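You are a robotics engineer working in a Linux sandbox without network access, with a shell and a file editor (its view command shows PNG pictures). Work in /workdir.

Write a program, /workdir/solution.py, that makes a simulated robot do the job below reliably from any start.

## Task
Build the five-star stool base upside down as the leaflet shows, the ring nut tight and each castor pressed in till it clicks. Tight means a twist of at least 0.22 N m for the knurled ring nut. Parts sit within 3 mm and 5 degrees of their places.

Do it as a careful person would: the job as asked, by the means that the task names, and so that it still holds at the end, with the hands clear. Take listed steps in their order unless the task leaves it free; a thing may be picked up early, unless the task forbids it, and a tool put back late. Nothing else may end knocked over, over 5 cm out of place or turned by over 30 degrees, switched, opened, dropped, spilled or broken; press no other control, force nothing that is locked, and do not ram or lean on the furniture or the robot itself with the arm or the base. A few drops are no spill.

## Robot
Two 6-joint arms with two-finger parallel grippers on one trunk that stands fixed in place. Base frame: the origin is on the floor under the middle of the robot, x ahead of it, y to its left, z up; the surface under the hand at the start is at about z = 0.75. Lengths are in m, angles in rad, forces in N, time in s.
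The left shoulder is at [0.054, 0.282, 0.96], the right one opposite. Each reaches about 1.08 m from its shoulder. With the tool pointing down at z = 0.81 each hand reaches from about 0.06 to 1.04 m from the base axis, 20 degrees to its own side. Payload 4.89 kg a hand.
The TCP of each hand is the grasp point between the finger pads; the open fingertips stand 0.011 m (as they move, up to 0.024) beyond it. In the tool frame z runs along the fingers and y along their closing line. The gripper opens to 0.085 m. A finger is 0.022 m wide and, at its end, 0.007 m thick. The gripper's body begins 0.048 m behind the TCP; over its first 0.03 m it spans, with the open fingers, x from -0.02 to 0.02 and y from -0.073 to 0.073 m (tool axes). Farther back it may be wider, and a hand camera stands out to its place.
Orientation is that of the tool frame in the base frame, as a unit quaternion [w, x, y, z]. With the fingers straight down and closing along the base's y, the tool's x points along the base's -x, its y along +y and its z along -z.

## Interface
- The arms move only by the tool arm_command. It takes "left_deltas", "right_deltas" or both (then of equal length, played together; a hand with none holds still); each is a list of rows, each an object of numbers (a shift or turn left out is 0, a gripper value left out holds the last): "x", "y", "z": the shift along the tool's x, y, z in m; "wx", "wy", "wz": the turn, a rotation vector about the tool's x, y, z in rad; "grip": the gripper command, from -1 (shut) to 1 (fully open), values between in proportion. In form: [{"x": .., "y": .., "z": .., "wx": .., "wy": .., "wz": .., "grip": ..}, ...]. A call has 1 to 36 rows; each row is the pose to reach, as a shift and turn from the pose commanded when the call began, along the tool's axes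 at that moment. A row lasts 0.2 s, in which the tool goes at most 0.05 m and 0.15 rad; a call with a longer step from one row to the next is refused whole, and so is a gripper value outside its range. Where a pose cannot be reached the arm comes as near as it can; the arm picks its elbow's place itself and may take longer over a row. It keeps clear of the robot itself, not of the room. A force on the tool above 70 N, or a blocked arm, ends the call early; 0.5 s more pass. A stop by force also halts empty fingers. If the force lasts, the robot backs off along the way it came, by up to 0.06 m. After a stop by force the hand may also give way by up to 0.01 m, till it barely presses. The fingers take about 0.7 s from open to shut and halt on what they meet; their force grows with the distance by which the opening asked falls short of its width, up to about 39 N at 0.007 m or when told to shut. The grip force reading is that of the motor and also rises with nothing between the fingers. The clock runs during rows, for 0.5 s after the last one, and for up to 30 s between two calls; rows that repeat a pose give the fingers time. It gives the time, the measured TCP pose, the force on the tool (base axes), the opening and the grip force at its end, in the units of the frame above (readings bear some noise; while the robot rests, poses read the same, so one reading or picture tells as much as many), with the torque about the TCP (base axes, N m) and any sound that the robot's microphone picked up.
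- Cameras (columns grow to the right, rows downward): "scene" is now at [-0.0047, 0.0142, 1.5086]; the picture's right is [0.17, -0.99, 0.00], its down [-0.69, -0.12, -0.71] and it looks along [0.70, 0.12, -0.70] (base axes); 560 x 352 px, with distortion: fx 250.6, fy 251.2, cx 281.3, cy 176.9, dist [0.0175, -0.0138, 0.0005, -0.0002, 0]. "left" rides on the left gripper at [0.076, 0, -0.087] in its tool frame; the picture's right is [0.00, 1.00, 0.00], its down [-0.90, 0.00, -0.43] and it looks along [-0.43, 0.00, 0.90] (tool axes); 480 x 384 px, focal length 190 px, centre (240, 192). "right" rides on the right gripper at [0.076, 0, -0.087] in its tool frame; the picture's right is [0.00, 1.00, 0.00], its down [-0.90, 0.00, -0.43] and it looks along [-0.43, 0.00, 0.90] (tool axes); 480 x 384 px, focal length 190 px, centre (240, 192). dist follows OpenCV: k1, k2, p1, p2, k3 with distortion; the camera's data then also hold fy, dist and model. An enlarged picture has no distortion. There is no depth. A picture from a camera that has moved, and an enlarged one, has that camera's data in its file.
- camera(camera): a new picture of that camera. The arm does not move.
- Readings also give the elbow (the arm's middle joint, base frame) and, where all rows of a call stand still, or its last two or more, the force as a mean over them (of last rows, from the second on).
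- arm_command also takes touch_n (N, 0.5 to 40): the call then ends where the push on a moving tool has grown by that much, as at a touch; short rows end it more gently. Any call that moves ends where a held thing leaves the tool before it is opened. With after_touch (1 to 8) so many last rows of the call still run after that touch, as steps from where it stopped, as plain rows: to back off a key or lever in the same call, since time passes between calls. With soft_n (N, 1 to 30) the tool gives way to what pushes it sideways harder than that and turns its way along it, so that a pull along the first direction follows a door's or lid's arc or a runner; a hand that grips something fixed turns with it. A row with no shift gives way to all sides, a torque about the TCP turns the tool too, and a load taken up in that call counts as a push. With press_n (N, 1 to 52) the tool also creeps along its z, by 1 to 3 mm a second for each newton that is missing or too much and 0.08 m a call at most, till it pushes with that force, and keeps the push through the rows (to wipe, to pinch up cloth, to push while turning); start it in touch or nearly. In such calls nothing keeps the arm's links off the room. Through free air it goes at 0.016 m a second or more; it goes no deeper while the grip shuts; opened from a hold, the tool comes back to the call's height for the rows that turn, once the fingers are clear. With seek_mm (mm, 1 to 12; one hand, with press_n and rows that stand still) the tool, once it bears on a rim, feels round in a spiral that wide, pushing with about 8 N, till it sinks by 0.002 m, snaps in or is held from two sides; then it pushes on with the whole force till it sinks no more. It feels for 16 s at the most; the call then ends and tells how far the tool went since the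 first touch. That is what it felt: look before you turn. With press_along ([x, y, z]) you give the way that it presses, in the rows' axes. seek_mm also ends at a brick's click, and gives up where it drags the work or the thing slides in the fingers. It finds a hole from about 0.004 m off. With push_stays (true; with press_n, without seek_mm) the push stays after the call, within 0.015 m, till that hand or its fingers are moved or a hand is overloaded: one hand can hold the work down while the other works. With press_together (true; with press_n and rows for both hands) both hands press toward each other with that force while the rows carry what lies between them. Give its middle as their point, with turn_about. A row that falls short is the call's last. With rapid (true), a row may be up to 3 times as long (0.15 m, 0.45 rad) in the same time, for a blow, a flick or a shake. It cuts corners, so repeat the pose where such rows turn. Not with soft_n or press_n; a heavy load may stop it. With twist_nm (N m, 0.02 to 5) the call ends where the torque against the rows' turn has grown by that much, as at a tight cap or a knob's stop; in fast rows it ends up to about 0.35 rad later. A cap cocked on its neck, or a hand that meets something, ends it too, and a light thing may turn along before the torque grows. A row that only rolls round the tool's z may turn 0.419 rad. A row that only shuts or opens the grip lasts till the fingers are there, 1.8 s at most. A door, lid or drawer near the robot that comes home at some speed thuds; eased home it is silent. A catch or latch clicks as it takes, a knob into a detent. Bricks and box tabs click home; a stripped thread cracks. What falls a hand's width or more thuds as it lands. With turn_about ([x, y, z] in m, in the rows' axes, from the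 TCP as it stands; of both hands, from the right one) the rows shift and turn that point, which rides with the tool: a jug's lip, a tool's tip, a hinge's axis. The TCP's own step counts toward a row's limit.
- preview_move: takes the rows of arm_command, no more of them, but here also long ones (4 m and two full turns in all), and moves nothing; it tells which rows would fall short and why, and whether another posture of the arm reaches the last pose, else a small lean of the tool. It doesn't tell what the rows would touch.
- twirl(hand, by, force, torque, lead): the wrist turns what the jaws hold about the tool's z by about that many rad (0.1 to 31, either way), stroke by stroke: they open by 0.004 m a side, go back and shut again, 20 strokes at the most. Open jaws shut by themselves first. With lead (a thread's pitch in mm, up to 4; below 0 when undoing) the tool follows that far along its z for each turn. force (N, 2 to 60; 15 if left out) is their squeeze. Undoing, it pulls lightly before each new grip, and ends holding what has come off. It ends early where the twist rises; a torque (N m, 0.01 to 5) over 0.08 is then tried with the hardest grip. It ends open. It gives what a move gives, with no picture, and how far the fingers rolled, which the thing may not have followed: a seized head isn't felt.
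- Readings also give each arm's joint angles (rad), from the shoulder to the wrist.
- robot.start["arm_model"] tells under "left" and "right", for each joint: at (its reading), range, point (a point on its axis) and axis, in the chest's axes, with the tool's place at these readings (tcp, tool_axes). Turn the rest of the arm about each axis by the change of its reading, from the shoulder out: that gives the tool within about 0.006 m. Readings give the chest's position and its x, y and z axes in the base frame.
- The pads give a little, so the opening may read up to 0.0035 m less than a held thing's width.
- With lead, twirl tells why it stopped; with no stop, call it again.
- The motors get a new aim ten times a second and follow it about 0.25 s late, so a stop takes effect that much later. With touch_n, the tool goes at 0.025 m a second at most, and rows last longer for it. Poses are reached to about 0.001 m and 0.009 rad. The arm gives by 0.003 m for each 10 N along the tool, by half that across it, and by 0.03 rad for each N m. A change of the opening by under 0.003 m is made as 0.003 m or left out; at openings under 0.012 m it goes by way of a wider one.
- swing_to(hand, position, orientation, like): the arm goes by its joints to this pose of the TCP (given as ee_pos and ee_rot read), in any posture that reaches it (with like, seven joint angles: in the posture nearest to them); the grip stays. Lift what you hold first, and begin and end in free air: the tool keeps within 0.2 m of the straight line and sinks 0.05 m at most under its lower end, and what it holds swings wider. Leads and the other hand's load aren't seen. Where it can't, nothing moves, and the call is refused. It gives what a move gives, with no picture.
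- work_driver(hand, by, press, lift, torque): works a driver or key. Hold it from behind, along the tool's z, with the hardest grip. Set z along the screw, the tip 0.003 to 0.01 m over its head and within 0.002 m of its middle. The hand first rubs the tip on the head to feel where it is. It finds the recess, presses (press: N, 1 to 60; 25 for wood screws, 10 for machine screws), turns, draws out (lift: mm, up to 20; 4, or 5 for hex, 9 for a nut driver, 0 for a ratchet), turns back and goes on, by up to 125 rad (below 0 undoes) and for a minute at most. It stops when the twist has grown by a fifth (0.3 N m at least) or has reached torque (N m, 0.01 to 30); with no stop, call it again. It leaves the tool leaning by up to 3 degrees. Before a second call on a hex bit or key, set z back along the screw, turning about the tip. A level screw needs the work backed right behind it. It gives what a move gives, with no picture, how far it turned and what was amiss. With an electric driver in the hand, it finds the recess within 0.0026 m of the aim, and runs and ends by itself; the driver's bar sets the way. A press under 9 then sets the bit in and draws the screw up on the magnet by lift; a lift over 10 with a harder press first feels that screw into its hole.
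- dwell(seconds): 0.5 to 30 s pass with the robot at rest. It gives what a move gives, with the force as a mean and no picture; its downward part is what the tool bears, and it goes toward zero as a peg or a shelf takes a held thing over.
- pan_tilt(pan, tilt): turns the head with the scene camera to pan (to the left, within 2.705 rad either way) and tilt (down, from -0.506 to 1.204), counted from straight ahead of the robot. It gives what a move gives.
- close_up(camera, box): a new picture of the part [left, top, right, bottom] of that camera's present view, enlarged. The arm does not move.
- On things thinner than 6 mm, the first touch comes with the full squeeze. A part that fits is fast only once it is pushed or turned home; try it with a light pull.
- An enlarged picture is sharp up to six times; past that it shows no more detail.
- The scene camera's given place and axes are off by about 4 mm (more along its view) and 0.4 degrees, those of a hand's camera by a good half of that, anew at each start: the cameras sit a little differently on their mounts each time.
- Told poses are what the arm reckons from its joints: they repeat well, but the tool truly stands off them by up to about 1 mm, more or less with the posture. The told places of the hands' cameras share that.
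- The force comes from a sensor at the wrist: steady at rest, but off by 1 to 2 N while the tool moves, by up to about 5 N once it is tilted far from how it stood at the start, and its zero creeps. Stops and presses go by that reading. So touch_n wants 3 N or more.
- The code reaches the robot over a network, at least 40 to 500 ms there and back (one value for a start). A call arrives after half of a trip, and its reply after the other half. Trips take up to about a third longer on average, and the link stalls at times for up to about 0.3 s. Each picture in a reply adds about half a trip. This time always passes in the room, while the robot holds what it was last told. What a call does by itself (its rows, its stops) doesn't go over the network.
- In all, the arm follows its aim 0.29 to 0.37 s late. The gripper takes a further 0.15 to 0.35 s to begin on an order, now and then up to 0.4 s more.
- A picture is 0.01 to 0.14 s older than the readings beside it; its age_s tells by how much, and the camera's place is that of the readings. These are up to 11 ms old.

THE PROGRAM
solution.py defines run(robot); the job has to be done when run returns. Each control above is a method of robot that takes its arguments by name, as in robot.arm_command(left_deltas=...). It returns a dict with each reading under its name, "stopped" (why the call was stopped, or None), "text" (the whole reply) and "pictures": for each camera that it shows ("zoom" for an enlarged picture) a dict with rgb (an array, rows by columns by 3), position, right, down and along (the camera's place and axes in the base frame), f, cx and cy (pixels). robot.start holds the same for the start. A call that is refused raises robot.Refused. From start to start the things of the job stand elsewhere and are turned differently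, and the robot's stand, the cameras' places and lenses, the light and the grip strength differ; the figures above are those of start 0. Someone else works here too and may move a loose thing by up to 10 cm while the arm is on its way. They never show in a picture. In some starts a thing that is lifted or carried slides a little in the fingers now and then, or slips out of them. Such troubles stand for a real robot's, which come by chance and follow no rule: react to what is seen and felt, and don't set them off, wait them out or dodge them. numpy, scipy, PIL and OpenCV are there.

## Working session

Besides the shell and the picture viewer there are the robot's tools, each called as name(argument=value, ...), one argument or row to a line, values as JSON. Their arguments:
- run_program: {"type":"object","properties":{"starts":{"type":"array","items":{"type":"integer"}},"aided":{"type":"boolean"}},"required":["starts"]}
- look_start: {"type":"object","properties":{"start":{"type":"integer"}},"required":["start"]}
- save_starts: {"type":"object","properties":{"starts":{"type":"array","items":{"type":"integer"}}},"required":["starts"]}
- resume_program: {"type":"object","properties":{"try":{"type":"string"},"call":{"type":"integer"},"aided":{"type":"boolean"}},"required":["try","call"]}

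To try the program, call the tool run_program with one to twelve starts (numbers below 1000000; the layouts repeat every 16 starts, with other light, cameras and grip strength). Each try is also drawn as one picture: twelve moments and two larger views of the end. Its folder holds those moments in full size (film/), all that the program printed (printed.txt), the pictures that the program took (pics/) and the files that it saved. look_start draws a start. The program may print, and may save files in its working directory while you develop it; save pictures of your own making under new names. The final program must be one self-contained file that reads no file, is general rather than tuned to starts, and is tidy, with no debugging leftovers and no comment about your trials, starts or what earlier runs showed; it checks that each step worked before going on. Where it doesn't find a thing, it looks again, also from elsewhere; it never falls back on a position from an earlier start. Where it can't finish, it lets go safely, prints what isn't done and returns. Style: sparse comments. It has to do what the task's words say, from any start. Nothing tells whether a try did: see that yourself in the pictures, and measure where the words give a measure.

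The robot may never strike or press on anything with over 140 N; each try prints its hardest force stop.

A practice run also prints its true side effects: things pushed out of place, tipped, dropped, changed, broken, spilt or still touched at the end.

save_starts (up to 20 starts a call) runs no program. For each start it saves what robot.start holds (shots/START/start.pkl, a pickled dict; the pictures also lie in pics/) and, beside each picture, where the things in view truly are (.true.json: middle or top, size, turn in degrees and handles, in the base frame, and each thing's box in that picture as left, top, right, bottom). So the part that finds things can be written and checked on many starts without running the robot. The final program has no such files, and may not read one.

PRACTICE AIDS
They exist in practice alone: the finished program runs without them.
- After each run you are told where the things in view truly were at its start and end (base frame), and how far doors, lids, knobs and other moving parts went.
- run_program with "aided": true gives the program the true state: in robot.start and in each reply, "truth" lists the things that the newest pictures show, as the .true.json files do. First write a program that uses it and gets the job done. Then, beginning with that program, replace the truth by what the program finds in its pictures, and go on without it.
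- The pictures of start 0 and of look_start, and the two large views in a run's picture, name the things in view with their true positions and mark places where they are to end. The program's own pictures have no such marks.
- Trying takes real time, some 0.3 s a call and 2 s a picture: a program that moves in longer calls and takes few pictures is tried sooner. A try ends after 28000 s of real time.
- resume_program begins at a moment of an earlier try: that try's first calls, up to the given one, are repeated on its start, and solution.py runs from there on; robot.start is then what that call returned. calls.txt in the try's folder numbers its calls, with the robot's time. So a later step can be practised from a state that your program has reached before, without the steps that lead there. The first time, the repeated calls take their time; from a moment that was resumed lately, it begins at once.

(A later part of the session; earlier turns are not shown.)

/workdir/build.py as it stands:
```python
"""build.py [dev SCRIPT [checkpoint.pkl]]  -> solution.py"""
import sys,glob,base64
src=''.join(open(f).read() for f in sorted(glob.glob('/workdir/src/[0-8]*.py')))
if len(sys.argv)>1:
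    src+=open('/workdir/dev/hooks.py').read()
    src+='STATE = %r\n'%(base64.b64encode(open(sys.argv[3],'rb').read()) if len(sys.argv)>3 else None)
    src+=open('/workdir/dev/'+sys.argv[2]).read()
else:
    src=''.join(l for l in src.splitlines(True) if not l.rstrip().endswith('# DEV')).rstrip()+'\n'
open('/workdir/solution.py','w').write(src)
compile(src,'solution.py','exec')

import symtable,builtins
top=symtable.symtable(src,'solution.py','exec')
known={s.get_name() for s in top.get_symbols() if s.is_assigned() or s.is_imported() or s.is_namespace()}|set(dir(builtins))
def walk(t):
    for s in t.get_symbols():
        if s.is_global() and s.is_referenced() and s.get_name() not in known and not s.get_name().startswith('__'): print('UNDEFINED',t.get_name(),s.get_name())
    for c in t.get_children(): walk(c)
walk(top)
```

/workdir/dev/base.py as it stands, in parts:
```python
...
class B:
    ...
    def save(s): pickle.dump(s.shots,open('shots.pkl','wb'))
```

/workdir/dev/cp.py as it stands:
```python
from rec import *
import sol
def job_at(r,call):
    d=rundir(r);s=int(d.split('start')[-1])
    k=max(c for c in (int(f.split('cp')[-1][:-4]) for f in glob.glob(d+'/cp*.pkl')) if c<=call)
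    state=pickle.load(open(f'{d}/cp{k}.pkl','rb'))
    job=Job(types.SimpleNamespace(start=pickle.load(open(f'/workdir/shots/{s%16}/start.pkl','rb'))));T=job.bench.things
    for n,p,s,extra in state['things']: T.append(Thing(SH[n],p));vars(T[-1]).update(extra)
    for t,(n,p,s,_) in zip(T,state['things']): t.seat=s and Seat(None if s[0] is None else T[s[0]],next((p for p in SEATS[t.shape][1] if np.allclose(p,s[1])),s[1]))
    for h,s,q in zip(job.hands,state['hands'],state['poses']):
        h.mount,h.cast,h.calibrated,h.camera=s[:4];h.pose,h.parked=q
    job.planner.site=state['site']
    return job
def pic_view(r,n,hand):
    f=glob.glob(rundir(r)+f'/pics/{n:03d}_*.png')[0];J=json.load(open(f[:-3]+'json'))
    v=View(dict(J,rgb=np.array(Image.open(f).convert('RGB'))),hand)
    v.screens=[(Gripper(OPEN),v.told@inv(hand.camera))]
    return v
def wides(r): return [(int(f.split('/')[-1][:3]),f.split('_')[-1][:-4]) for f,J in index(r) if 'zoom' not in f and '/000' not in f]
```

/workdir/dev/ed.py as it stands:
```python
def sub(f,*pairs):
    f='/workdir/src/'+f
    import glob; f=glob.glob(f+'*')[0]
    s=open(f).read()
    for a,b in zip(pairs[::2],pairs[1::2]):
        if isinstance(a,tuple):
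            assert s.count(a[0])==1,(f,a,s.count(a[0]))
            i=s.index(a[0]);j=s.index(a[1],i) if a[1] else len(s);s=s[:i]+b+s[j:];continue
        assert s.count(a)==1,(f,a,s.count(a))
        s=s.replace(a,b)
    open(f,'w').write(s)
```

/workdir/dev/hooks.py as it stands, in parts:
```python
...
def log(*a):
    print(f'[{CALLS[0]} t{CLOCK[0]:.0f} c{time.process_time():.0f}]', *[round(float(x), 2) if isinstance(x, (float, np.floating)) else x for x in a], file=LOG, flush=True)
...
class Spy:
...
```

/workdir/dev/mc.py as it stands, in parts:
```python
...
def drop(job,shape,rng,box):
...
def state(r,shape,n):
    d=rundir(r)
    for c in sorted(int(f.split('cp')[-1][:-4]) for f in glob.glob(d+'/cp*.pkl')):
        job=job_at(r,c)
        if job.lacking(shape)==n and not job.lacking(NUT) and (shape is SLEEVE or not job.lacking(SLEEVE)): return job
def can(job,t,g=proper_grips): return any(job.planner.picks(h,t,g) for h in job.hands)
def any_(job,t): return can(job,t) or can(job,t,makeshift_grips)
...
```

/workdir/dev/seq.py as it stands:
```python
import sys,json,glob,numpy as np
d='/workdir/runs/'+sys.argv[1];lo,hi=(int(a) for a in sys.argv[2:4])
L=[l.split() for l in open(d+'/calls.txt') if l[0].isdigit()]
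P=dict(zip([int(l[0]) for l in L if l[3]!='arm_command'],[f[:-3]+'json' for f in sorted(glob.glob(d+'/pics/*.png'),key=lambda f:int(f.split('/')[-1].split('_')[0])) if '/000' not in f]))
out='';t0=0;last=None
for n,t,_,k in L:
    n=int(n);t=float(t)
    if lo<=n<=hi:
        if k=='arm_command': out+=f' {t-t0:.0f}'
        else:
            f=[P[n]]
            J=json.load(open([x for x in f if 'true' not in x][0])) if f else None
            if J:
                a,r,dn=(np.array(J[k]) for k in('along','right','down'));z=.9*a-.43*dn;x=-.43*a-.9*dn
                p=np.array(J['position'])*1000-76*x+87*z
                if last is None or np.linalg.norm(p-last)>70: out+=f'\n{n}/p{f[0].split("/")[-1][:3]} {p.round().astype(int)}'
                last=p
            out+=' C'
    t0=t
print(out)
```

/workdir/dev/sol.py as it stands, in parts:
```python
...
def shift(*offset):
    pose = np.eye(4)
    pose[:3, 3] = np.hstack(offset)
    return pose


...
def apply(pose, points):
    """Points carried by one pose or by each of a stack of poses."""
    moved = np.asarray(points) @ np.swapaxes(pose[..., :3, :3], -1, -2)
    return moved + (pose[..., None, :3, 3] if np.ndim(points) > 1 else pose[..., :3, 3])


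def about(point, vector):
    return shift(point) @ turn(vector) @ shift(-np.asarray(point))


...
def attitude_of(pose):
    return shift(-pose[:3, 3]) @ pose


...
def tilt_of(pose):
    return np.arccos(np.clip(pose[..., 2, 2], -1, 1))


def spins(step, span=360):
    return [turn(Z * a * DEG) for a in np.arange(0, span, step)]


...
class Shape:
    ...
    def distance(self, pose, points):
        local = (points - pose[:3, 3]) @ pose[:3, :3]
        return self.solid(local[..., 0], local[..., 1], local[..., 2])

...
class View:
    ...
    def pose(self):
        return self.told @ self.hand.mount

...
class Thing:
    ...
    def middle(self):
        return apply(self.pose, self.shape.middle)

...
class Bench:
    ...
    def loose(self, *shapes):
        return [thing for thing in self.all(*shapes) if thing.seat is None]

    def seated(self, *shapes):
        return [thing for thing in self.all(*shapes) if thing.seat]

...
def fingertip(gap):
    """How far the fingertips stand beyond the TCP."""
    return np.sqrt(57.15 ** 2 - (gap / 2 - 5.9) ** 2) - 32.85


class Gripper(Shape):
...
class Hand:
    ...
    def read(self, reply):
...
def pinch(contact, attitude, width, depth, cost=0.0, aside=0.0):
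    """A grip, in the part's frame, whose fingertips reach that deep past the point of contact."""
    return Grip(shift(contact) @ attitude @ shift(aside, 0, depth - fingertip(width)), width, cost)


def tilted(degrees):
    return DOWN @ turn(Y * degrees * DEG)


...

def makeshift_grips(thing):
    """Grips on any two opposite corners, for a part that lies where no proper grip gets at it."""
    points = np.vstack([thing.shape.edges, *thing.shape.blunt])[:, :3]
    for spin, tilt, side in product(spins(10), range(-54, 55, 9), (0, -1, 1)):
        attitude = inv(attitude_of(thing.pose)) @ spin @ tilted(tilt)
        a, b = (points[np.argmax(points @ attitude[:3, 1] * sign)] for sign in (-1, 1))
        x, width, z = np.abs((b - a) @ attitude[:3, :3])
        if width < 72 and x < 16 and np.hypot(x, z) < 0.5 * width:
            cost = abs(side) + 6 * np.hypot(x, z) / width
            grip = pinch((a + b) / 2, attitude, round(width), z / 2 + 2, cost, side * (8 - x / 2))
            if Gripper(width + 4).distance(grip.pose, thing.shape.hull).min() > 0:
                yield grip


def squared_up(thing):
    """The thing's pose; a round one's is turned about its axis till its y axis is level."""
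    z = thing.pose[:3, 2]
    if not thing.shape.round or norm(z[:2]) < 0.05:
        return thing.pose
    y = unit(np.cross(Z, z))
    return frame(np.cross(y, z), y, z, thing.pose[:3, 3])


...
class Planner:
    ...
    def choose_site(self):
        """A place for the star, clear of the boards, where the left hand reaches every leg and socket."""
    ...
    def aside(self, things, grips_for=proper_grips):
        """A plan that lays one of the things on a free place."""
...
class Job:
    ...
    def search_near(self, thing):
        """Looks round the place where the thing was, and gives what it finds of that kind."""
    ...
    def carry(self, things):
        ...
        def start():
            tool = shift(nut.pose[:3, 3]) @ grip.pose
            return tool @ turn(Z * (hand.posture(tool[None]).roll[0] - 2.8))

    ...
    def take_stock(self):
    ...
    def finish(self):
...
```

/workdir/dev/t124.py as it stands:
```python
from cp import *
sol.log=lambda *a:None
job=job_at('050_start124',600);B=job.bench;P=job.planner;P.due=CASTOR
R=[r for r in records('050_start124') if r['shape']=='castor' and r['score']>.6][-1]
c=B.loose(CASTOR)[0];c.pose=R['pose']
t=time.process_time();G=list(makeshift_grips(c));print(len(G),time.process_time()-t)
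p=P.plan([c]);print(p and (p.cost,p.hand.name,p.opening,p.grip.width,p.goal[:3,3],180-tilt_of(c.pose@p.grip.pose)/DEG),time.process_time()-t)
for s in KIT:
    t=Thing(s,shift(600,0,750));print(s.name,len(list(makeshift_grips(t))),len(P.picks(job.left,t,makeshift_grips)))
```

resume_program(
  try="051_start140",
  call=198,
)

```text
start 140: the program ran to its end; ended at 388 s after 0 calls; force stops 0; side effects: none; picture: runs/055_start140/film.png
truly, at the start (base frame, m): slotted hub middle [0.79, 0.138, 0.783], turned -25.0 degrees; aluminium leg middle [0.608, 0.475, 0.777], turned -90.0 degrees; nylon sleeve middle [0.607, -0.183, 0.771], turned -74.0 degrees; aluminium leg middle [0.664, 0.475, 0.777], turned -90.0 degrees; nylon sleeve middle [0.773, -0.073, 0.76], turned 157.0 degrees; aluminium leg middle [0.72, 0.476, 0.777], turned -90.0 degrees; nylon sleeve middle [0.567, -0.106, 0.762], turned -33.0 degrees; aluminium leg middle [0.776, 0.476, 0.777], turned -90.0 degrees; nylon sleeve middle [0.988, -0.115, 0.762], turned -104.0 degrees; aluminium leg middle [0.832, 0.476, 0.777], turned -90.0 degrees; nylon sleeve middle [0.836, -0.118, 0.771], turned 50.0 degrees; retaining plate middle [0.922, 0.522, 0.767], turned -90.0 degrees; push-in castor middle [0.565, -0.301, 0.782], turned -22.0 degrees; push-in castor middle [0.751, -0.213, 0.783], turned -169.0 degrees; push-in castor middle [0.754, -0.307, 0.783], turned 12.0 degrees; push-in castor middle [0.82, -0.213, 0.803], turned -90.0 degrees
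truly, at the end (base frame, m): slotted hub middle [0.722, 0.133, 0.783], turned -55.0 degrees; aluminium leg middle [0.623, 0.202, 0.768], turned 143.0 degrees; nylon sleeve middle [0.607, -0.183, 0.771], turned -74.0 degrees; aluminium leg middle [0.756, 0.244, 0.768], turned 71.0 degrees; nylon sleeve middle [0.656, 0.292, 0.762], turned 129.0 degrees; aluminium leg middle [0.837, 0.129, 0.768], turned 0.0 degrees; nylon sleeve middle [0.567, -0.106, 0.762], turned -33.0 degrees; aluminium leg middle [0.755, 0.017, 0.768], turned -72.0 degrees; nylon sleeve middle [0.988, -0.115, 0.762], turned -104.0 degrees; aluminium leg middle [0.622, 0.061, 0.768], turned -144.0 degrees; nylon sleeve middle [0.836, -0.118, 0.771], turned 50.0 degrees; retaining plate middle [0.719, 0.131, 0.794], turned -120.0 degrees; push-in castor middle [0.565, -0.301, 0.782], turned -22.0 degrees; push-in castor middle [0.751, -0.213, 0.783], turned -169.0 degrees; push-in castor middle [0.754, -0.307, 0.783], turned 12.0 degrees; push-in castor middle [0.82, -0.213, 0.803], turned -90.0 degrees
{'stopped': None, 'left_ee_pos': [0.9992, 0.3138, 0.8301], 'left_contact_force': [0.5, 1.1, 0.4], 'left_finger_gap': 0.0745, 'right_ee_pos': [0.4082, -0.6201, 1.1511], 'right_contact_force': [1.0, 0.6, 0.2], 'right_finger_gap': 0.0583}
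```

resume_program(
  try="051_start140",
  call=268,
)

```text
start 140: the program ran to its end; ended at 556 s after 0 calls; force stops 0; side effects: kd leg4 is still touched; kd nut is still touched; picture: runs/056_start140/film.png
truly, at the start (base frame, m): slotted hub middle [0.79, 0.138, 0.783], turned -25.0 degrees; aluminium leg middle [0.608, 0.475, 0.777], turned -90.0 degrees; nylon sleeve middle [0.607, -0.183, 0.771], turned -74.0 degrees; aluminium leg middle [0.664, 0.475, 0.777], turned -90.0 degrees; nylon sleeve middle [0.773, -0.073, 0.76], turned 157.0 degrees; aluminium leg middle [0.72, 0.476, 0.777], turned -90.0 degrees; nylon sleeve middle [0.567, -0.106, 0.762], turned -33.0 degrees; aluminium leg middle [0.776, 0.476, 0.777], turned -90.0 degrees; nylon sleeve middle [0.988, -0.115, 0.762], turned -104.0 degrees; aluminium leg middle [0.832, 0.476, 0.777], turned -90.0 degrees; nylon sleeve middle [0.836, -0.118, 0.771], turned 50.0 degrees; retaining plate middle [0.922, 0.522, 0.767], turned -90.0 degrees; push-in castor middle [0.565, -0.301, 0.782], turned -22.0 degrees; push-in castor middle [0.751, -0.213, 0.783], turned -169.0 degrees; push-in castor middle [0.754, -0.307, 0.783], turned 12.0 degrees; push-in castor middle [0.82, -0.213, 0.803], turned -90.0 degrees
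truly, at the end (base frame, m): slotted hub middle [0.725, 0.133, 0.783], turned -58.0 degrees; aluminium leg middle [0.627, 0.205, 0.768], turned 143.0 degrees; nylon sleeve middle [0.607, -0.183, 0.771], turned -74.0 degrees; aluminium leg middle [0.762, 0.243, 0.768], turned 71.0 degrees; nylon sleeve middle [0.656, 0.292, 0.762], turned 129.0 degrees; aluminium leg middle [0.84, 0.127, 0.768], turned -1.0 degrees; nylon sleeve middle [0.567, -0.106, 0.762], turned -33.0 degrees; aluminium leg middle [0.754, 0.017, 0.768], turned -73.0 degrees; aluminium leg middle [0.622, 0.065, 0.768], turned -145.0 degrees; nylon sleeve middle [0.836, -0.118, 0.771], turned 50.0 degrees; retaining plate middle [0.722, 0.132, 0.794], turned -123.0 degrees; push-in castor middle [0.565, -0.301, 0.782], turned -22.0 degrees; push-in castor middle [0.751, -0.213, 0.783], turned -169.0 degrees; push-in castor middle [0.754, -0.307, 0.783], turned 12.0 degrees; push-in castor middle [0.82, -0.213, 0.803], turned -90.0 degrees; knurled ring nut middle [0.721, 0.131, 0.81], turned -128.0 degrees
{'stopped': 'stopped in row 4 (left hand): the torque grew by the amount asked; the commanded pose is now the measured one', 'left_ee_pos': [0.722, 0.1312, 0.8239], 'left_contact_force': [0.0, -1.5, -0.8], 'left_finger_gap': 0.0568, 'right_ee_pos': [0.7691, -0.0306, 0.7877], 'right_contact_force': [1.1, 0.3, -0.8], 'right_finger_gap': 0.0252}
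```

resume_program(
  try="051_start140",
  call=273,
)

```text
start 140: the program ran to its end; ended at 562 s after 0 calls; force stops 0; side effects: kd leg4 is still touched; picture: runs/057_start140/film.png
truly, at the start (base frame, m): slotted hub middle [0.79, 0.138, 0.783], turned -25.0 degrees; aluminium leg middle [0.608, 0.475, 0.777], turned -90.0 degrees; nylon sleeve middle [0.607, -0.183, 0.771], turned -74.0 degrees; aluminium leg middle [0.664, 0.475, 0.777], turned -90.0 degrees; nylon sleeve middle [0.773, -0.073, 0.76], turned 157.0 degrees; aluminium leg middle [0.72, 0.476, 0.777], turned -90.0 degrees; nylon sleeve middle [0.567, -0.106, 0.762], turned -33.0 degrees; aluminium leg middle [0.776, 0.476, 0.777], turned -90.0 degrees; nylon sleeve middle [0.988, -0.115, 0.762], turned -104.0 degrees; aluminium leg middle [0.832, 0.476, 0.777], turned -90.0 degrees; nylon sleeve middle [0.836, -0.118, 0.771], turned 50.0 degrees; retaining plate middle [0.922, 0.522, 0.767], turned -90.0 degrees; push-in castor middle [0.565, -0.301, 0.782], turned -22.0 degrees; push-in castor middle [0.751, -0.213, 0.783], turned -169.0 degrees; push-in castor middle [0.754, -0.307, 0.783], turned 12.0 degrees; push-in castor middle [0.82, -0.213, 0.803], turned -90.0 degrees
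truly, at the end (base frame, m): slotted hub middle [0.725, 0.134, 0.783], turned -58.0 degrees; aluminium leg middle [0.628, 0.206, 0.768], turned 142.0 degrees; nylon sleeve middle [0.607, -0.183, 0.771], turned -74.0 degrees; aluminium leg middle [0.763, 0.243, 0.768], turned 70.0 degrees; nylon sleeve middle [0.656, 0.292, 0.762], turned 129.0 degrees; aluminium leg middle [0.841, 0.126, 0.768], turned -2.0 degrees; nylon sleeve middle [0.567, -0.106, 0.762], turned -33.0 degrees; aluminium leg middle [0.754, 0.017, 0.768], turned -73.0 degrees; aluminium leg middle [0.622, 0.066, 0.768], turned -146.0 degrees; nylon sleeve middle [0.836, -0.118, 0.771], turned 50.0 degrees; retaining plate middle [0.722, 0.132, 0.794], turned -124.0 degrees; push-in castor middle [0.565, -0.301, 0.782], turned -22.0 degrees; push-in castor middle [0.751, -0.213, 0.783], turned -169.0 degrees; push-in castor middle [0.754, -0.307, 0.783], turned 12.0 degrees; push-in castor middle [0.82, -0.213, 0.803], turned -90.0 degrees; knurled ring nut middle [0.722, 0.132, 0.809], turned -129.0 degrees
{'stopped': None, 'left_ee_pos': [0.7224, 0.1314, 0.8238], 'left_contact_force': [-0.3, 0.1, -0.4], 'left_finger_gap': 0.0684, 'right_ee_pos': [0.7689, -0.0306, 0.7877], 'right_contact_force': [1.1, 0.4, -0.7], 'right_finger_gap': 0.0252}
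```

resume_program(
  try="051_start140",
  call=393,
)

```text
start 140: the program ran to its end; ended at 790 s after 0 calls; force stops 0; side effects: kd castor4 is still touched; picture: runs/058_start140/film.png
truly, at the start (base frame, m): slotted hub middle [0.79, 0.138, 0.783], turned -25.0 degrees; aluminium leg middle [0.608, 0.475, 0.777], turned -90.0 degrees; nylon sleeve middle [0.607, -0.183, 0.771], turned -74.0 degrees; aluminium leg middle [0.664, 0.475, 0.777], turned -90.0 degrees; nylon sleeve middle [0.773, -0.073, 0.76], turned 157.0 degrees; aluminium leg middle [0.72, 0.476, 0.777], turned -90.0 degrees; nylon sleeve middle [0.567, -0.106, 0.762], turned -33.0 degrees; aluminium leg middle [0.776, 0.476, 0.777], turned -90.0 degrees; nylon sleeve middle [0.988, -0.115, 0.762], turned -104.0 degrees; aluminium leg middle [0.832, 0.476, 0.777], turned -90.0 degrees; nylon sleeve middle [0.836, -0.118, 0.771], turned 50.0 degrees; retaining plate middle [0.922, 0.522, 0.767], turned -90.0 degrees; push-in castor middle [0.565, -0.301, 0.782], turned -22.0 degrees; push-in castor middle [0.751, -0.213, 0.783], turned -169.0 degrees; push-in castor middle [0.754, -0.307, 0.783], turned 12.0 degrees; push-in castor middle [0.82, -0.213, 0.803], turned -90.0 degrees
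truly, at the end (base frame, m): slotted hub middle [0.725, 0.133, 0.783], turned -58.0 degrees; aluminium leg middle [0.628, 0.206, 0.768], turned 142.0 degrees; nylon sleeve middle [0.568, 0.252, 0.776], turned -12.0 degrees; aluminium leg middle [0.763, 0.243, 0.768], turned 70.0 degrees; aluminium leg middle [0.84, 0.126, 0.768], turned -2.0 degrees; nylon sleeve middle [0.56, 0.022, 0.776], turned -26.0 degrees; aluminium leg middle [0.754, 0.017, 0.768], turned -73.0 degrees; nylon sleeve middle [0.916, 0.124, 0.776], turned -86.0 degrees; aluminium leg middle [0.622, 0.065, 0.768], turned -146.0 degrees; nylon sleeve middle [0.775, -0.056, 0.776], turned 55.0 degrees; retaining plate middle [0.722, 0.132, 0.794], turned -123.0 degrees; push-in castor middle [0.565, -0.301, 0.782], turned -22.0 degrees; push-in castor middle [0.751, -0.213, 0.783], turned -169.0 degrees; push-in castor middle [0.754, -0.307, 0.783], turned 12.0 degrees; push-in castor middle [0.781, -0.071, 0.847], turned -73.0 degrees; push-in castor middle [0.946, -0.243, 0.783], turned -103.0 degrees
{'stopped': None, 'left_ee_pos': [0.4093, 0.72, 1.1554], 'left_contact_force': [-0.4, 0.1, -0.2], 'left_finger_gap': 0.0331, 'right_ee_pos': [0.7762, -0.0551, 0.8707], 'right_contact_force': [0.1, -0.4, -0.7], 'right_finger_gap': 0.0493}
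```

resume_program(
  try="051_start140",
  call=403,
)

```text
start 140: the program ran to its end; ended at 806 s after 0 calls; force stops 0; side effects: kd castor4 is still touched; picture: runs/059_start140/film.png
truly, at the start (base frame, m): slotted hub middle [0.79, 0.138, 0.783], turned -25.0 degrees; aluminium leg middle [0.608, 0.475, 0.777], turned -90.0 degrees; nylon sleeve middle [0.607, -0.183, 0.771], turned -74.0 degrees; aluminium leg middle [0.664, 0.475, 0.777], turned -90.0 degrees; nylon sleeve middle [0.773, -0.073, 0.76], turned 157.0 degrees; aluminium leg middle [0.72, 0.476, 0.777], turned -90.0 degrees; nylon sleeve middle [0.567, -0.106, 0.762], turned -33.0 degrees; aluminium leg middle [0.776, 0.476, 0.777], turned -90.0 degrees; nylon sleeve middle [0.988, -0.115, 0.762], turned -104.0 degrees; aluminium leg middle [0.832, 0.476, 0.777], turned -90.0 degrees; nylon sleeve middle [0.836, -0.118, 0.771], turned 50.0 degrees; retaining plate middle [0.922, 0.522, 0.767], turned -90.0 degrees; push-in castor middle [0.565, -0.301, 0.782], turned -22.0 degrees; push-in castor middle [0.751, -0.213, 0.783], turned -169.0 degrees; push-in castor middle [0.754, -0.307, 0.783], turned 12.0 degrees; push-in castor middle [0.82, -0.213, 0.803], turned -90.0 degrees
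truly, at the end (base frame, m): slotted hub middle [0.725, 0.133, 0.783], turned -58.0 degrees; aluminium leg middle [0.628, 0.206, 0.768], turned 142.0 degrees; nylon sleeve middle [0.568, 0.252, 0.776], turned -12.0 degrees; aluminium leg middle [0.763, 0.243, 0.768], turned 70.0 degrees; nylon sleeve middle [0.788, 0.314, 0.776], turned 123.0 degrees; aluminium leg middle [0.84, 0.126, 0.768], turned -2.0 degrees; nylon sleeve middle [0.56, 0.022, 0.776], turned -26.0 degrees; aluminium leg middle [0.754, 0.017, 0.768], turned -73.0 degrees; nylon sleeve middle [0.916, 0.124, 0.776], turned -86.0 degrees; aluminium leg middle [0.622, 0.065, 0.768], turned -146.0 degrees; nylon sleeve middle [0.776, -0.056, 0.776], turned 55.0 degrees; retaining plate middle [0.722, 0.132, 0.794], turned -123.0 degrees; push-in castor middle [0.565, -0.301, 0.782], turned -22.0 degrees; push-in castor middle [0.751, -0.213, 0.783], turned -169.0 degrees; push-in castor middle [0.781, -0.07, 0.829], turned -73.0 degrees; push-in castor middle [0.946, -0.243, 0.783], turned -103.0 degrees
{'stopped': None, 'left_ee_pos': [0.4087, 0.72, 1.1557], 'left_contact_force': [-0.5, 0.1, -0.1], 'left_finger_gap': 0.0331, 'right_ee_pos': [0.7756, -0.0528, 0.8524], 'right_contact_force': [-2.7, 0.8, 20.2], 'right_finger_gap': 0.0493}
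```

```bash
cd /workdir && sed -n '393,407p' runs/051_start140/calls.txt | tr '\n' ';'; cat > solution.py <<'E'
def run(robot):
    print('\n'.join(l for l in robot.start['text'].split('\n') if not l.startswith(('left', 'chest', 'head')))[:900])
E
```

```text
393 790.1 s close_up;394 792.6 s arm_command;395 792.8 s close_up;396 795.4 s arm_command;397 796.5 s arm_command;398 797.6 s arm_command;399 799.1 s arm_command;400 800.9 s arm_command;401 801.9 s arm_command;402 804.0 s arm_command;403 806.1 s arm_command;404 808.0 s arm_command;405 809.3 s arm_command;406 817.7 s arm_command;407 818.0 s close_up;
```

resume_program(
  try="051_start140",
  call=404,
)

```text
start 140: the program ran to its end; ended at 808 s after 0 calls; force stops 0; side effects: none; picture: runs/060_start140/film.png
truly, at the start (base frame, m): slotted hub middle [0.79, 0.138, 0.783], turned -25.0 degrees; aluminium leg middle [0.608, 0.475, 0.777], turned -90.0 degrees; nylon sleeve middle [0.607, -0.183, 0.771], turned -74.0 degrees; aluminium leg middle [0.664, 0.475, 0.777], turned -90.0 degrees; nylon sleeve middle [0.773, -0.073, 0.76], turned 157.0 degrees; aluminium leg middle [0.72, 0.476, 0.777], turned -90.0 degrees; nylon sleeve middle [0.567, -0.106, 0.762], turned -33.0 degrees; aluminium leg middle [0.776, 0.476, 0.777], turned -90.0 degrees; nylon sleeve middle [0.988, -0.115, 0.762], turned -104.0 degrees; aluminium leg middle [0.832, 0.476, 0.777], turned -90.0 degrees; nylon sleeve middle [0.836, -0.118, 0.771], turned 50.0 degrees; retaining plate middle [0.922, 0.522, 0.767], turned -90.0 degrees; push-in castor middle [0.565, -0.301, 0.782], turned -22.0 degrees; push-in castor middle [0.751, -0.213, 0.783], turned -169.0 degrees; push-in castor middle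 [0.754, -0.307, 0.783], turned 12.0 degrees; push-in castor middle [0.82, -0.213, 0.803], turned -90.0 degrees
truly, at the end (base frame, m): slotted hub middle [0.725, 0.133, 0.783], turned -58.0 degrees; aluminium leg middle [0.628, 0.206, 0.768], turned 142.0 degrees; nylon sleeve middle [0.568, 0.252, 0.776], turned -12.0 degrees; aluminium leg middle [0.763, 0.243, 0.768], turned 70.0 degrees; nylon sleeve middle [0.788, 0.314, 0.776], turned 123.0 degrees; aluminium leg middle [0.84, 0.126, 0.768], turned -2.0 degrees; nylon sleeve middle [0.56, 0.022, 0.776], turned -26.0 degrees; aluminium leg middle [0.754, 0.017, 0.768], turned -73.0 degrees; nylon sleeve middle [0.916, 0.124, 0.776], turned -86.0 degrees; aluminium leg middle [0.622, 0.065, 0.768], turned -146.0 degrees; nylon sleeve middle [0.776, -0.056, 0.776], turned 46.0 degrees; retaining plate middle [0.722, 0.132, 0.794], turned -123.0 degrees; push-in castor middle [0.565, -0.301, 0.782], turned -22.0 degrees; push-in castor middle [0.751, -0.213, 0.783], turned -169.0 degrees; push-in castor middle [0.754, -0.307, 0.783], turned 12.0 degrees; push-in castor middle [0.78, -0.103, 0.788], turned 93.0 degrees
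clock: 807.7
right_ee_pos: [0.7755, -0.0527, 0.8524]
right_ee_rot: [0.022, 0.598, 0.801, -0.012]
right_contact_force: [-0.1, 0.0, 0.6]
right_mean force: [-0.12, 0.14, 0.41]
right_wrist_torque: [0.0, -0.03, 0.01]
right_finger_gap: 0.0661
right_grasp_force: 0.2
right_joint angles: [0.323, 0.878, 0.0, 1.052, 1.934, 1.621, 1.604]
right_elbow: [0.3678, -0.31, 1.2309]
right joints allow a turn about the tool's z of: [1.396, -4.538]
```

```bash
cd /workdir && python3 build.py && python3 dev/seq.py 051_start142 300 440
```

```text
 1 8 3
303/p349 [727 332 845] C 2 2 1 8 4 2 1 3
312/p358 [ 747  330 1128] C 5 5
315/p362 [776 170 844] C 2 2 2 7
320/p367 [726 331 842] C 2 2 2 1 1 1 1 1 2 1 2 1 5 4 7
336/p384 [ 746  330 1127] C 6
338/p386 [669 490 845] C 2 3 2 2 3
344/p392 [795 513 840] C 2 C 2 2 2 2 1 C 5
354/p403 [778  18 854] C 2 3 2 2 4
360/p409 [574 448 840] C 2 1 1 C 2 1 1 2 2 2 1 C 4
374/p424 [865 191 846] C 2 3 2 2 2
380/p430 [921 323 840] C 3
382/p432 [865 190 809] C 2 1 2 1 4
388/p438 [ 744  332 1127] C 4
390/p440 [ 778  540 1150] C C C C C 4 4
397/p447 [ 778  -71 1151] C C C C C C 4 4 5
406/p457 [764  78 855] C 4 C 2 3 2 2 3
414/p465 [923 324 839] C 2 C 2 2 2 2 1 C 4
424/p476 [707  33 856] C 2 3 2 2 3
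430/p482 [570 222 840] C 2 1 1 C 2 2 2 2 1 C
```

```bash
cd /workdir && python3 - <<'E'
from PIL import Image
import glob
fs=[glob.glob(f'runs/051_start142/pics/{n}_*.png')[0] for n in (424,430,432,438,392,465)]
W=Image.new('RGB',(480*3,384*2))
for k,f in enumerate(fs): W.paste(Image.open(f).convert('RGB').resize((480,384)),(k%3*480,k//3*384))
W.save('pics/a.png')
E
```

```text
(no output)
```

View /workdir/pics/a.png

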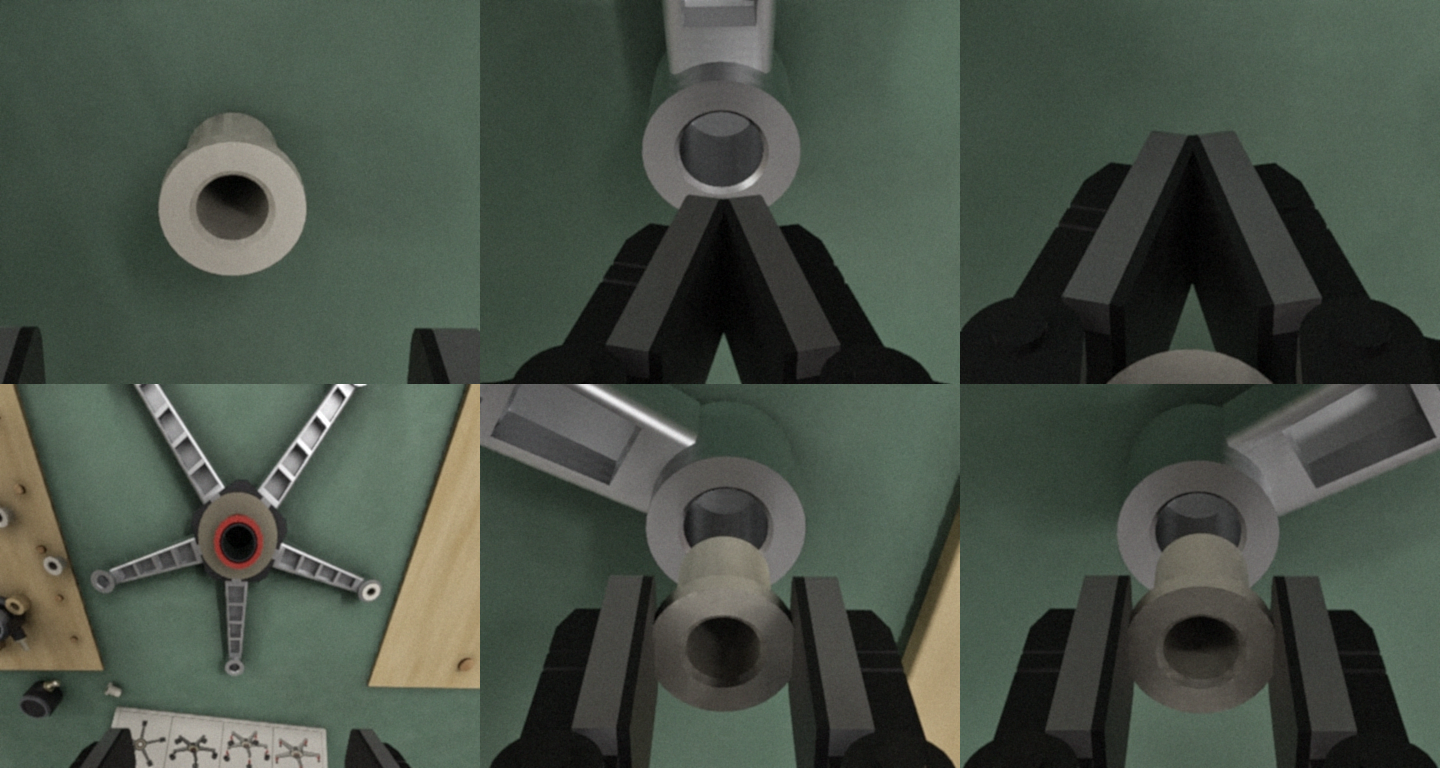

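```bash
cd /workdir && cat dev/full.py && cat > dev/mk.py <<'E'
def run(robot):
    job = Job(Spy(robot)); rng = np.random.default_rng(1); P = job.planner; B = job.bench
    job.take_stock(); P.choose_site()
    def odd(thing):
        for g in makeshift_grips(thing):
            tilt = 180 - tilt_of(thing.pose @ g.pose) / DEG
            ax = abs(g.pose[2, 1]) if thing.shape is SLEEVE else 0.5
            if tilt > lean[0] and 0.2 < ax < 0.96 and g.cost > lean[1]: yield g
    P.plan = lambda things: P.aside(things, odd)
    for k in range(12):
        shape = SLEEVE if k < 7 else CASTOR
        lean = (rng.choice([15, 25, 35]), rng.choice([0, 1.5, 2.5]))
        things = [t for t in B.loose(shape) if 40 * DEG < tilt_of(t.pose) < 140 * DEG]
        if not things: continue
        t = things[k % len(things)]
        try:
            job.carry([t]); m = t.middle
            t = job.search_near(t)
            print(k, shape.name, 'off', (t.middle - m).round(), round(tilt_of(t.pose) / DEG))
        except Setback as e:
            print(k, e); log('SETBACK', e); job.take_stock()
    job.finish()
E
python3 build.py dev mk.py
```

```text
_run = run
def run(robot):
    t = time.time(); _run(Spy(robot)); log('END real', time.time() - t)
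```

run_program(
  starts=[141,136],
  aided=true,
)

```text
start 141: the program ran to its end; ended at 518 s after 285 calls; force stops 0; side effects: none; picture: runs/061_start141/film.png
truly, at the start (base frame, m): slotted hub middle [0.73, 0.259, 0.783], turned -146.0 degrees; aluminium leg middle [0.625, 0.561, 0.777], turned -90.0 degrees; nylon sleeve middle [0.552, -0.095, 0.76], turned 55.0 degrees; aluminium leg middle [0.681, 0.561, 0.777], turned -90.0 degrees; nylon sleeve middle [0.662, 0.012, 0.76], turned 148.0 degrees; aluminium leg middle [0.737, 0.562, 0.777], turned -90.0 degrees; nylon sleeve middle [0.615, -0.073, 0.771], turned 90.0 degrees; aluminium leg middle [0.793, 0.562, 0.777], turned -90.0 degrees; nylon sleeve middle [0.786, -0.045, 0.771], turned 60.0 degrees; aluminium leg middle [0.849, 0.562, 0.777], turned -90.0 degrees; nylon sleeve middle [0.944, 0.013, 0.762], turned -159.0 degrees; retaining plate middle [0.94, 0.608, 0.767], turned -90.0 degrees; push-in castor middle [0.562, -0.197, 0.78], turned 170.0 degrees; push-in castor middle [0.681, -0.14, 0.789], turned 71.0 degrees; push-in castor middle [0.664, -0.264, 0.774], turned 127.0 degrees; push-in castor middle [0.801, -0.151, 0.783], turned 159.0 degrees
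truly, at the end (base frame, m): slotted hub middle [0.73, 0.259, 0.783], turned -146.0 degrees; aluminium leg middle [0.625, 0.561, 0.777], turned -90.0 degrees; nylon sleeve middle [0.661, 0.063, 0.76], turned -112.0 degrees; aluminium leg middle [0.681, 0.561, 0.777], turned -90.0 degrees; nylon sleeve middle [0.66, 0.375, 0.759], turned -63.0 degrees; aluminium leg middle [0.737, 0.562, 0.777], turned -90.0 degrees; nylon sleeve middle [0.615, -0.073, 0.771], turned 90.0 degrees; aluminium leg middle [0.793, 0.562, 0.777], turned -90.0 degrees; nylon sleeve middle [0.786, -0.045, 0.771], turned 60.0 degrees; aluminium leg middle [0.849, 0.562, 0.777], turned -90.0 degrees; nylon sleeve middle [0.944, 0.013, 0.762], turned -159.0 degrees; retaining plate middle [0.94, 0.608, 0.767], turned -90.0 degrees; push-in castor middle [0.562, -0.197, 0.78], turned 170.0 degrees; push-in castor middle [0.692, -0.122, 0.783], turned -41.0 degrees; push-in castor middle [0.664, -0.264, 0.774], turned 127.0 degrees; push-in castor middle [0.801, -0.151, 0.783], turned 159.0 degrees
0 sleeve off [ 3.  1. -0.] 80
1 sleeve off [  0. -10.  -0.] 80
2 sleeve off [ 2. 12. -0.] 80
3 sleeve off [ 3.  1. -1.] 80
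4 sleeve off [ 1. -7. -0.] 80
5 sleeve off [ 4.  2. -0.] 80
6 sleeve off [ 2. -7. -0.] 80
7 no way to take a castor
8 no way to take a castor
9 no way to take a castor
10 a castor slipped out of the fingers
11 no way to take a castor

start 136: the program ran to its end; ended at 488 s after 286 calls; force stops 0; side effects: none; picture: runs/061_start136/film.png
truly, at the start (base frame, m): slotted hub middle [0.76, 0.262, 0.783], turned 96.0 degrees; aluminium leg middle [0.632, 0.628, 0.777], turned -90.0 degrees; nylon sleeve middle [0.554, 0.023, 0.76], turned -105.0 degrees; aluminium leg middle [0.688, 0.628, 0.777], turned -90.0 degrees; nylon sleeve middle [0.649, 0.052, 0.762], turned 20.0 degrees; aluminium leg middle [0.744, 0.628, 0.777], turned -90.0 degrees; nylon sleeve middle [0.722, 0.0, 0.771], turned -82.0 degrees; aluminium leg middle [0.8, 0.629, 0.777], turned -90.0 degrees; nylon sleeve middle [0.85, 0.099, 0.762], turned -14.0 degrees; aluminium leg middle [0.856, 0.629, 0.777], turned -90.0 degrees; nylon sleeve middle [0.89, 0.03, 0.771], turned 171.0 degrees; retaining plate middle [1.011, 0.683, 0.765], turned 100.0 degrees; push-in castor middle [0.549, -0.072, 0.778], turned -11.0 degrees; push-in castor middle [0.639, -0.043, 0.783], turned 8.0 degrees; push-in castor middle [0.723, -0.139, 0.783], turned 25.0 degrees; push-in castor middle [0.819, -0.063, 0.803], turned -90.0 degrees
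truly, at the end (base frame, m): slotted hub middle [0.76, 0.262, 0.783], turned 96.0 degrees; aluminium leg middle [0.632, 0.628, 0.777], turned -90.0 degrees; nylon sleeve middle [0.615, 0.471, 0.76], turned -79.0 degrees; aluminium leg middle [0.688, 0.628, 0.777], turned -90.0 degrees; nylon sleeve middle [0.649, 0.052, 0.762], turned 20.0 degrees; aluminium leg middle [0.744, 0.628, 0.777], turned -90.0 degrees; nylon sleeve middle [0.722, 0.0, 0.771], turned -82.0 degrees; aluminium leg middle [0.8, 0.629, 0.777], turned -90.0 degrees; nylon sleeve middle [0.85, 0.099, 0.762], turned -14.0 degrees; aluminium leg middle [0.856, 0.629, 0.777], turned -90.0 degrees; nylon sleeve middle [0.89, 0.03, 0.771], turned 171.0 degrees; retaining plate middle [1.011, 0.683, 0.765], turned 100.0 degrees; push-in castor middle [0.549, -0.072, 0.778], turned -11.0 degrees; push-in castor middle [0.639, -0.043, 0.783], turned 8.0 degrees; push-in castor middle [0.723, -0.139, 0.783], turned 25.0 degrees; push-in castor middle [0.819, -0.063, 0.803], turned -90.0 degrees
0 sleeve off [ 3. -2. -0.] 80
1 sleeve off [ 2. -1.  0.] 80
2 sleeve off [ 1. -1.  0.] 80
3 sleeve off [3. 2. 0.] 80
4 sleeve off [ 2. -1.  0.] 80
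5 sleeve off [ 2.  6. -0.] 80
6 the fingers missed a sleeve
7 no way to take a castor
8 no way to take a castor
9 no way to take a castor
10 no way to take a castor
11 no way to take a castor
```

```bash
cd /workdir && python3 build.py && cd dev && cat > mc2.py <<'E'
from mc import *
def skewed(thing):
    for angle in (-24,-12,12,24):
        T=inv(thing.pose)@about(thing.middle,Z*angle*DEG)@thing.pose
        for g in GRIPS[thing.shape]: yield g._replace(pose=T@g.pose)
def one(a):
    r,name=a;shape=SH[name];rng=np.random.default_rng(int(r[-3:]));job=state(r,shape,2);B=job.bench;P=job.planner;P.due=shape;out=[]
    hub=B.seated(HUB)[0];p=hub.pose
    B.things=[x for x in B.things if x.seat or x.shape not in KIT]
    for k in range(200):
        t=drop(job,shape,rng,((540,1040),(-350,p[1,3]+260)));B.things.append(t)
        ok=any_(job,t);sk=tu=ok
        if not ok:
            sk=can(job,t,skewed)
            keep=B.things;B.things=[x for x in keep if not (x.seat and x.shape is CASTOR)];tu=any_(job,t) or can(job,t,skewed);B.things=keep
        out.append((ok,sk,tu,*t.middle[:2],min(o.shape.distance(o.pose,t.hull).min() for o in B.seated(*KIT)),norm((t.middle-hub.middle)[:2]),tilt_of(t.pose)/DEG));B.things.remove(t)
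    return out
if __name__=='__main__':
    A=np.array(sum(mp.Pool(2).map(one,[(f'049_start{s}','castor') for s in (109,110,111,112,113,114,115,117,118,119)]),[]),float)
    print(len(A),'ok, skewed, no seated castors',(1-A[:,:3].mean(axis=0))*100)
    bad=A[A[:,1]==0];print(bad[np.argsort(bad[:,3])][:,2:].round().astype(int).tolist())
E
time python3 mc2.py
```

```text
2000 ok, skewed, no seated castors [2.05 0.55 0.15]
[[0, 965, -301, 412, 676, 90], [1, 982, 159, 4, 257, 73], [1, 983, 112, 14, 270, 90], [1, 983, 66, 20, 275, 90], [0, 985, -302, 416, 685, 90], [1, 986, 70, 20, 277, 90], [1, 1012, 103, 89, 313, 108], [1, 1031, 235, 29, 298, 90], [0, 1033, 131, 95, 321, 108], [1, 1038, -16, 80, 353, 73], [1, 1039, 122, 69, 325, 90]]
real	0m35.775s
user	1m3.747s
sys	0m0.302s
```

```bash
cd /workdir/dev && cat > mc2.py <<'E'
from mc import *
def skewed(thing):
    shape=thing.shape;points=np.vstack([shape.edges,*shape.blunt])[:,:3]
    for angle,g in product((-12,12,-24,24,-36,36),GRIPS[shape]):
        pose=about(shape.middle,thing.pose[2,:3]*angle*DEG)@g.pose
        x,y,z=apply(inv(pose),points).T
        y=y[(np.abs(x)<12)&(z<fingertip(g.width))]
        if len(y) and np.ptp(y)<75: yield Grip(pose@shift(0,(y.min()+y.max())/2,fingertip(g.width)-fingertip(np.ptp(y))),round(np.ptp(y)),g.cost+abs(angle)/8)
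def unified(thing):
    shape=thing.shape;points=np.vstack([shape.edges,*shape.blunt])[:,:3]-shape.middle
    for spin,tilt,aside,depth in product(spins(10),range(-54,55,9),(0,-5,5),(2,7,12)):
        attitude=inv(attitude_of(thing.pose))@spin@tilted(tilt)
        L=points@attitude[:3,:3];L=L[(np.abs(L[:,0]-aside)<11)&(L[:,2]<depth-1)]
        a,b=L[L[:,1].argmin()],L[L[:,1].argmax()];x,w,z=b-a
        if w<75 and np.hypot(x,z)<.5*w: yield pinch(shape.middle+attitude[:3,1]*(a[1]+b[1])/2,attitude,round(w),depth,0,aside)
def one(a):
    r,name=a;shape=SH[name];rng=np.random.default_rng(int(r[-3:]));job=state(r,shape,2);B=job.bench;P=job.planner;P.due=shape;out=[]
    hub=B.seated(HUB)[0];p=hub.pose
    B.things=[x for x in B.things if x.seat or x.shape not in KIT]
    for k in range(200):
        t=drop(job,shape,rng,((540,1040),(-350,p[1,3]+260)));B.things.append(t)
        if can(job,t): out.append([1]*5)
        else:
            c,s,u=(can(job,t,g) for g in (makeshift_grips,skewed,unified));out.append([0,c,s,u,c or s])
        B.things.remove(t)
    return out
if __name__=='__main__':
  for n in 'castor','sleeve':
    A=np.array(sum(mp.Pool(2).map(one,[(f'049_start{s}',n) for s in (109,110,111,112,113,114,115,117,118,119)]),[]),float)
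    print(n,len(A),'proper, corner, skewed, unified, both',(1-A.mean(axis=0))*100)
E
time python3 mc2.py
```

```text
castor 2000 proper, corner, skewed, unified, both [3.45 2.05 0.55 0.15 0.4 ]
sleeve 2000 proper, corner, skewed, unified, both [4.95 0.45 1.05 0.25 0.3 ]
real	3m47.350s
user	6m31.738s
sys	0m4.717s
```

```bash
cd /workdir/dev && cat > e1.py <<'E'
from ed import sub
sub('60',('def makeshift_grips(thing):','def squared_up'),'''def makeshift_grips(thing):
    """Grips from any side, however askew, for a part that lies where no proper grip gets at it."""
    shape = thing.shape
    points = np.vstack([shape.edges, *shape.blunt])[:, :3] - shape.middle
    for spin, tilt, aside, depth in product(spins(10), range(-54, 55, 9), (0, -5, 5), (2, 7, 12)):
        attitude = inv(attitude_of(thing.pose)) @ spin @ tilted(tilt)
        between = points @ attitude[:3, :3]
        between = between[(np.abs(between[:, 0] - aside) < 11) & (between[:, 2] < depth - 1)]
        if len(between):
            a, b = between[between[:, 1].argmin()], between[between[:, 1].argmax()]
            width, stagger = b[1] - a[1], norm((b - a)[::2])
            if 2 * stagger < width < 75:
                cost = 6 * stagger / width + (width + norm((a + b)[::2])) / 10 + (abs(aside) + 12 - depth) / 5
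                grip = pinch(shape.middle + attitude[:3, 1] * (a + b)[1] / 2, attitude, round(width), depth, cost, aside)
                if Gripper(width + 6).distance(grip.pose, shape.hull).min() > 0:
                    yield grip


''')
E
python3 e1.py && python3 t124.py && cd .. && python3 - <<'E'
s=open('dev/mk.py').read()
s=s.replace("ax = abs(g.pose[2, 1]) if thing.shape is SLEEVE else 0.5","ax = abs(g.pose[2, 1]) if thing.shape is SLEEVE else abs(g.pose[1, 1])").replace("0.2 < ax < 0.96 and g.cost > lean[1]","lean[1] < np.arccos(min(ax, 1)) / DEG < 90 - lean[1]").replace("[0, 1.5, 2.5]","[10, 18, 28]").replace("k < 7","k < 5").replace("range(12)","range(13)")
open('dev/mk.py','w').write(s)
E
python3 build.py dev mk.py
```

```text
3834 0.591695744
(np.float64(13.228024472274916), 'left', np.float64(88.0), 70, array([723.65, 276.94, 754.02]), np.float64(26.99999999999997)) 8.283804058000001
hub 0 0
leg 1416 427
retaining plate 868 67
ring nut 4212 72
sleeve 4212 450
castor 3978 1487
```

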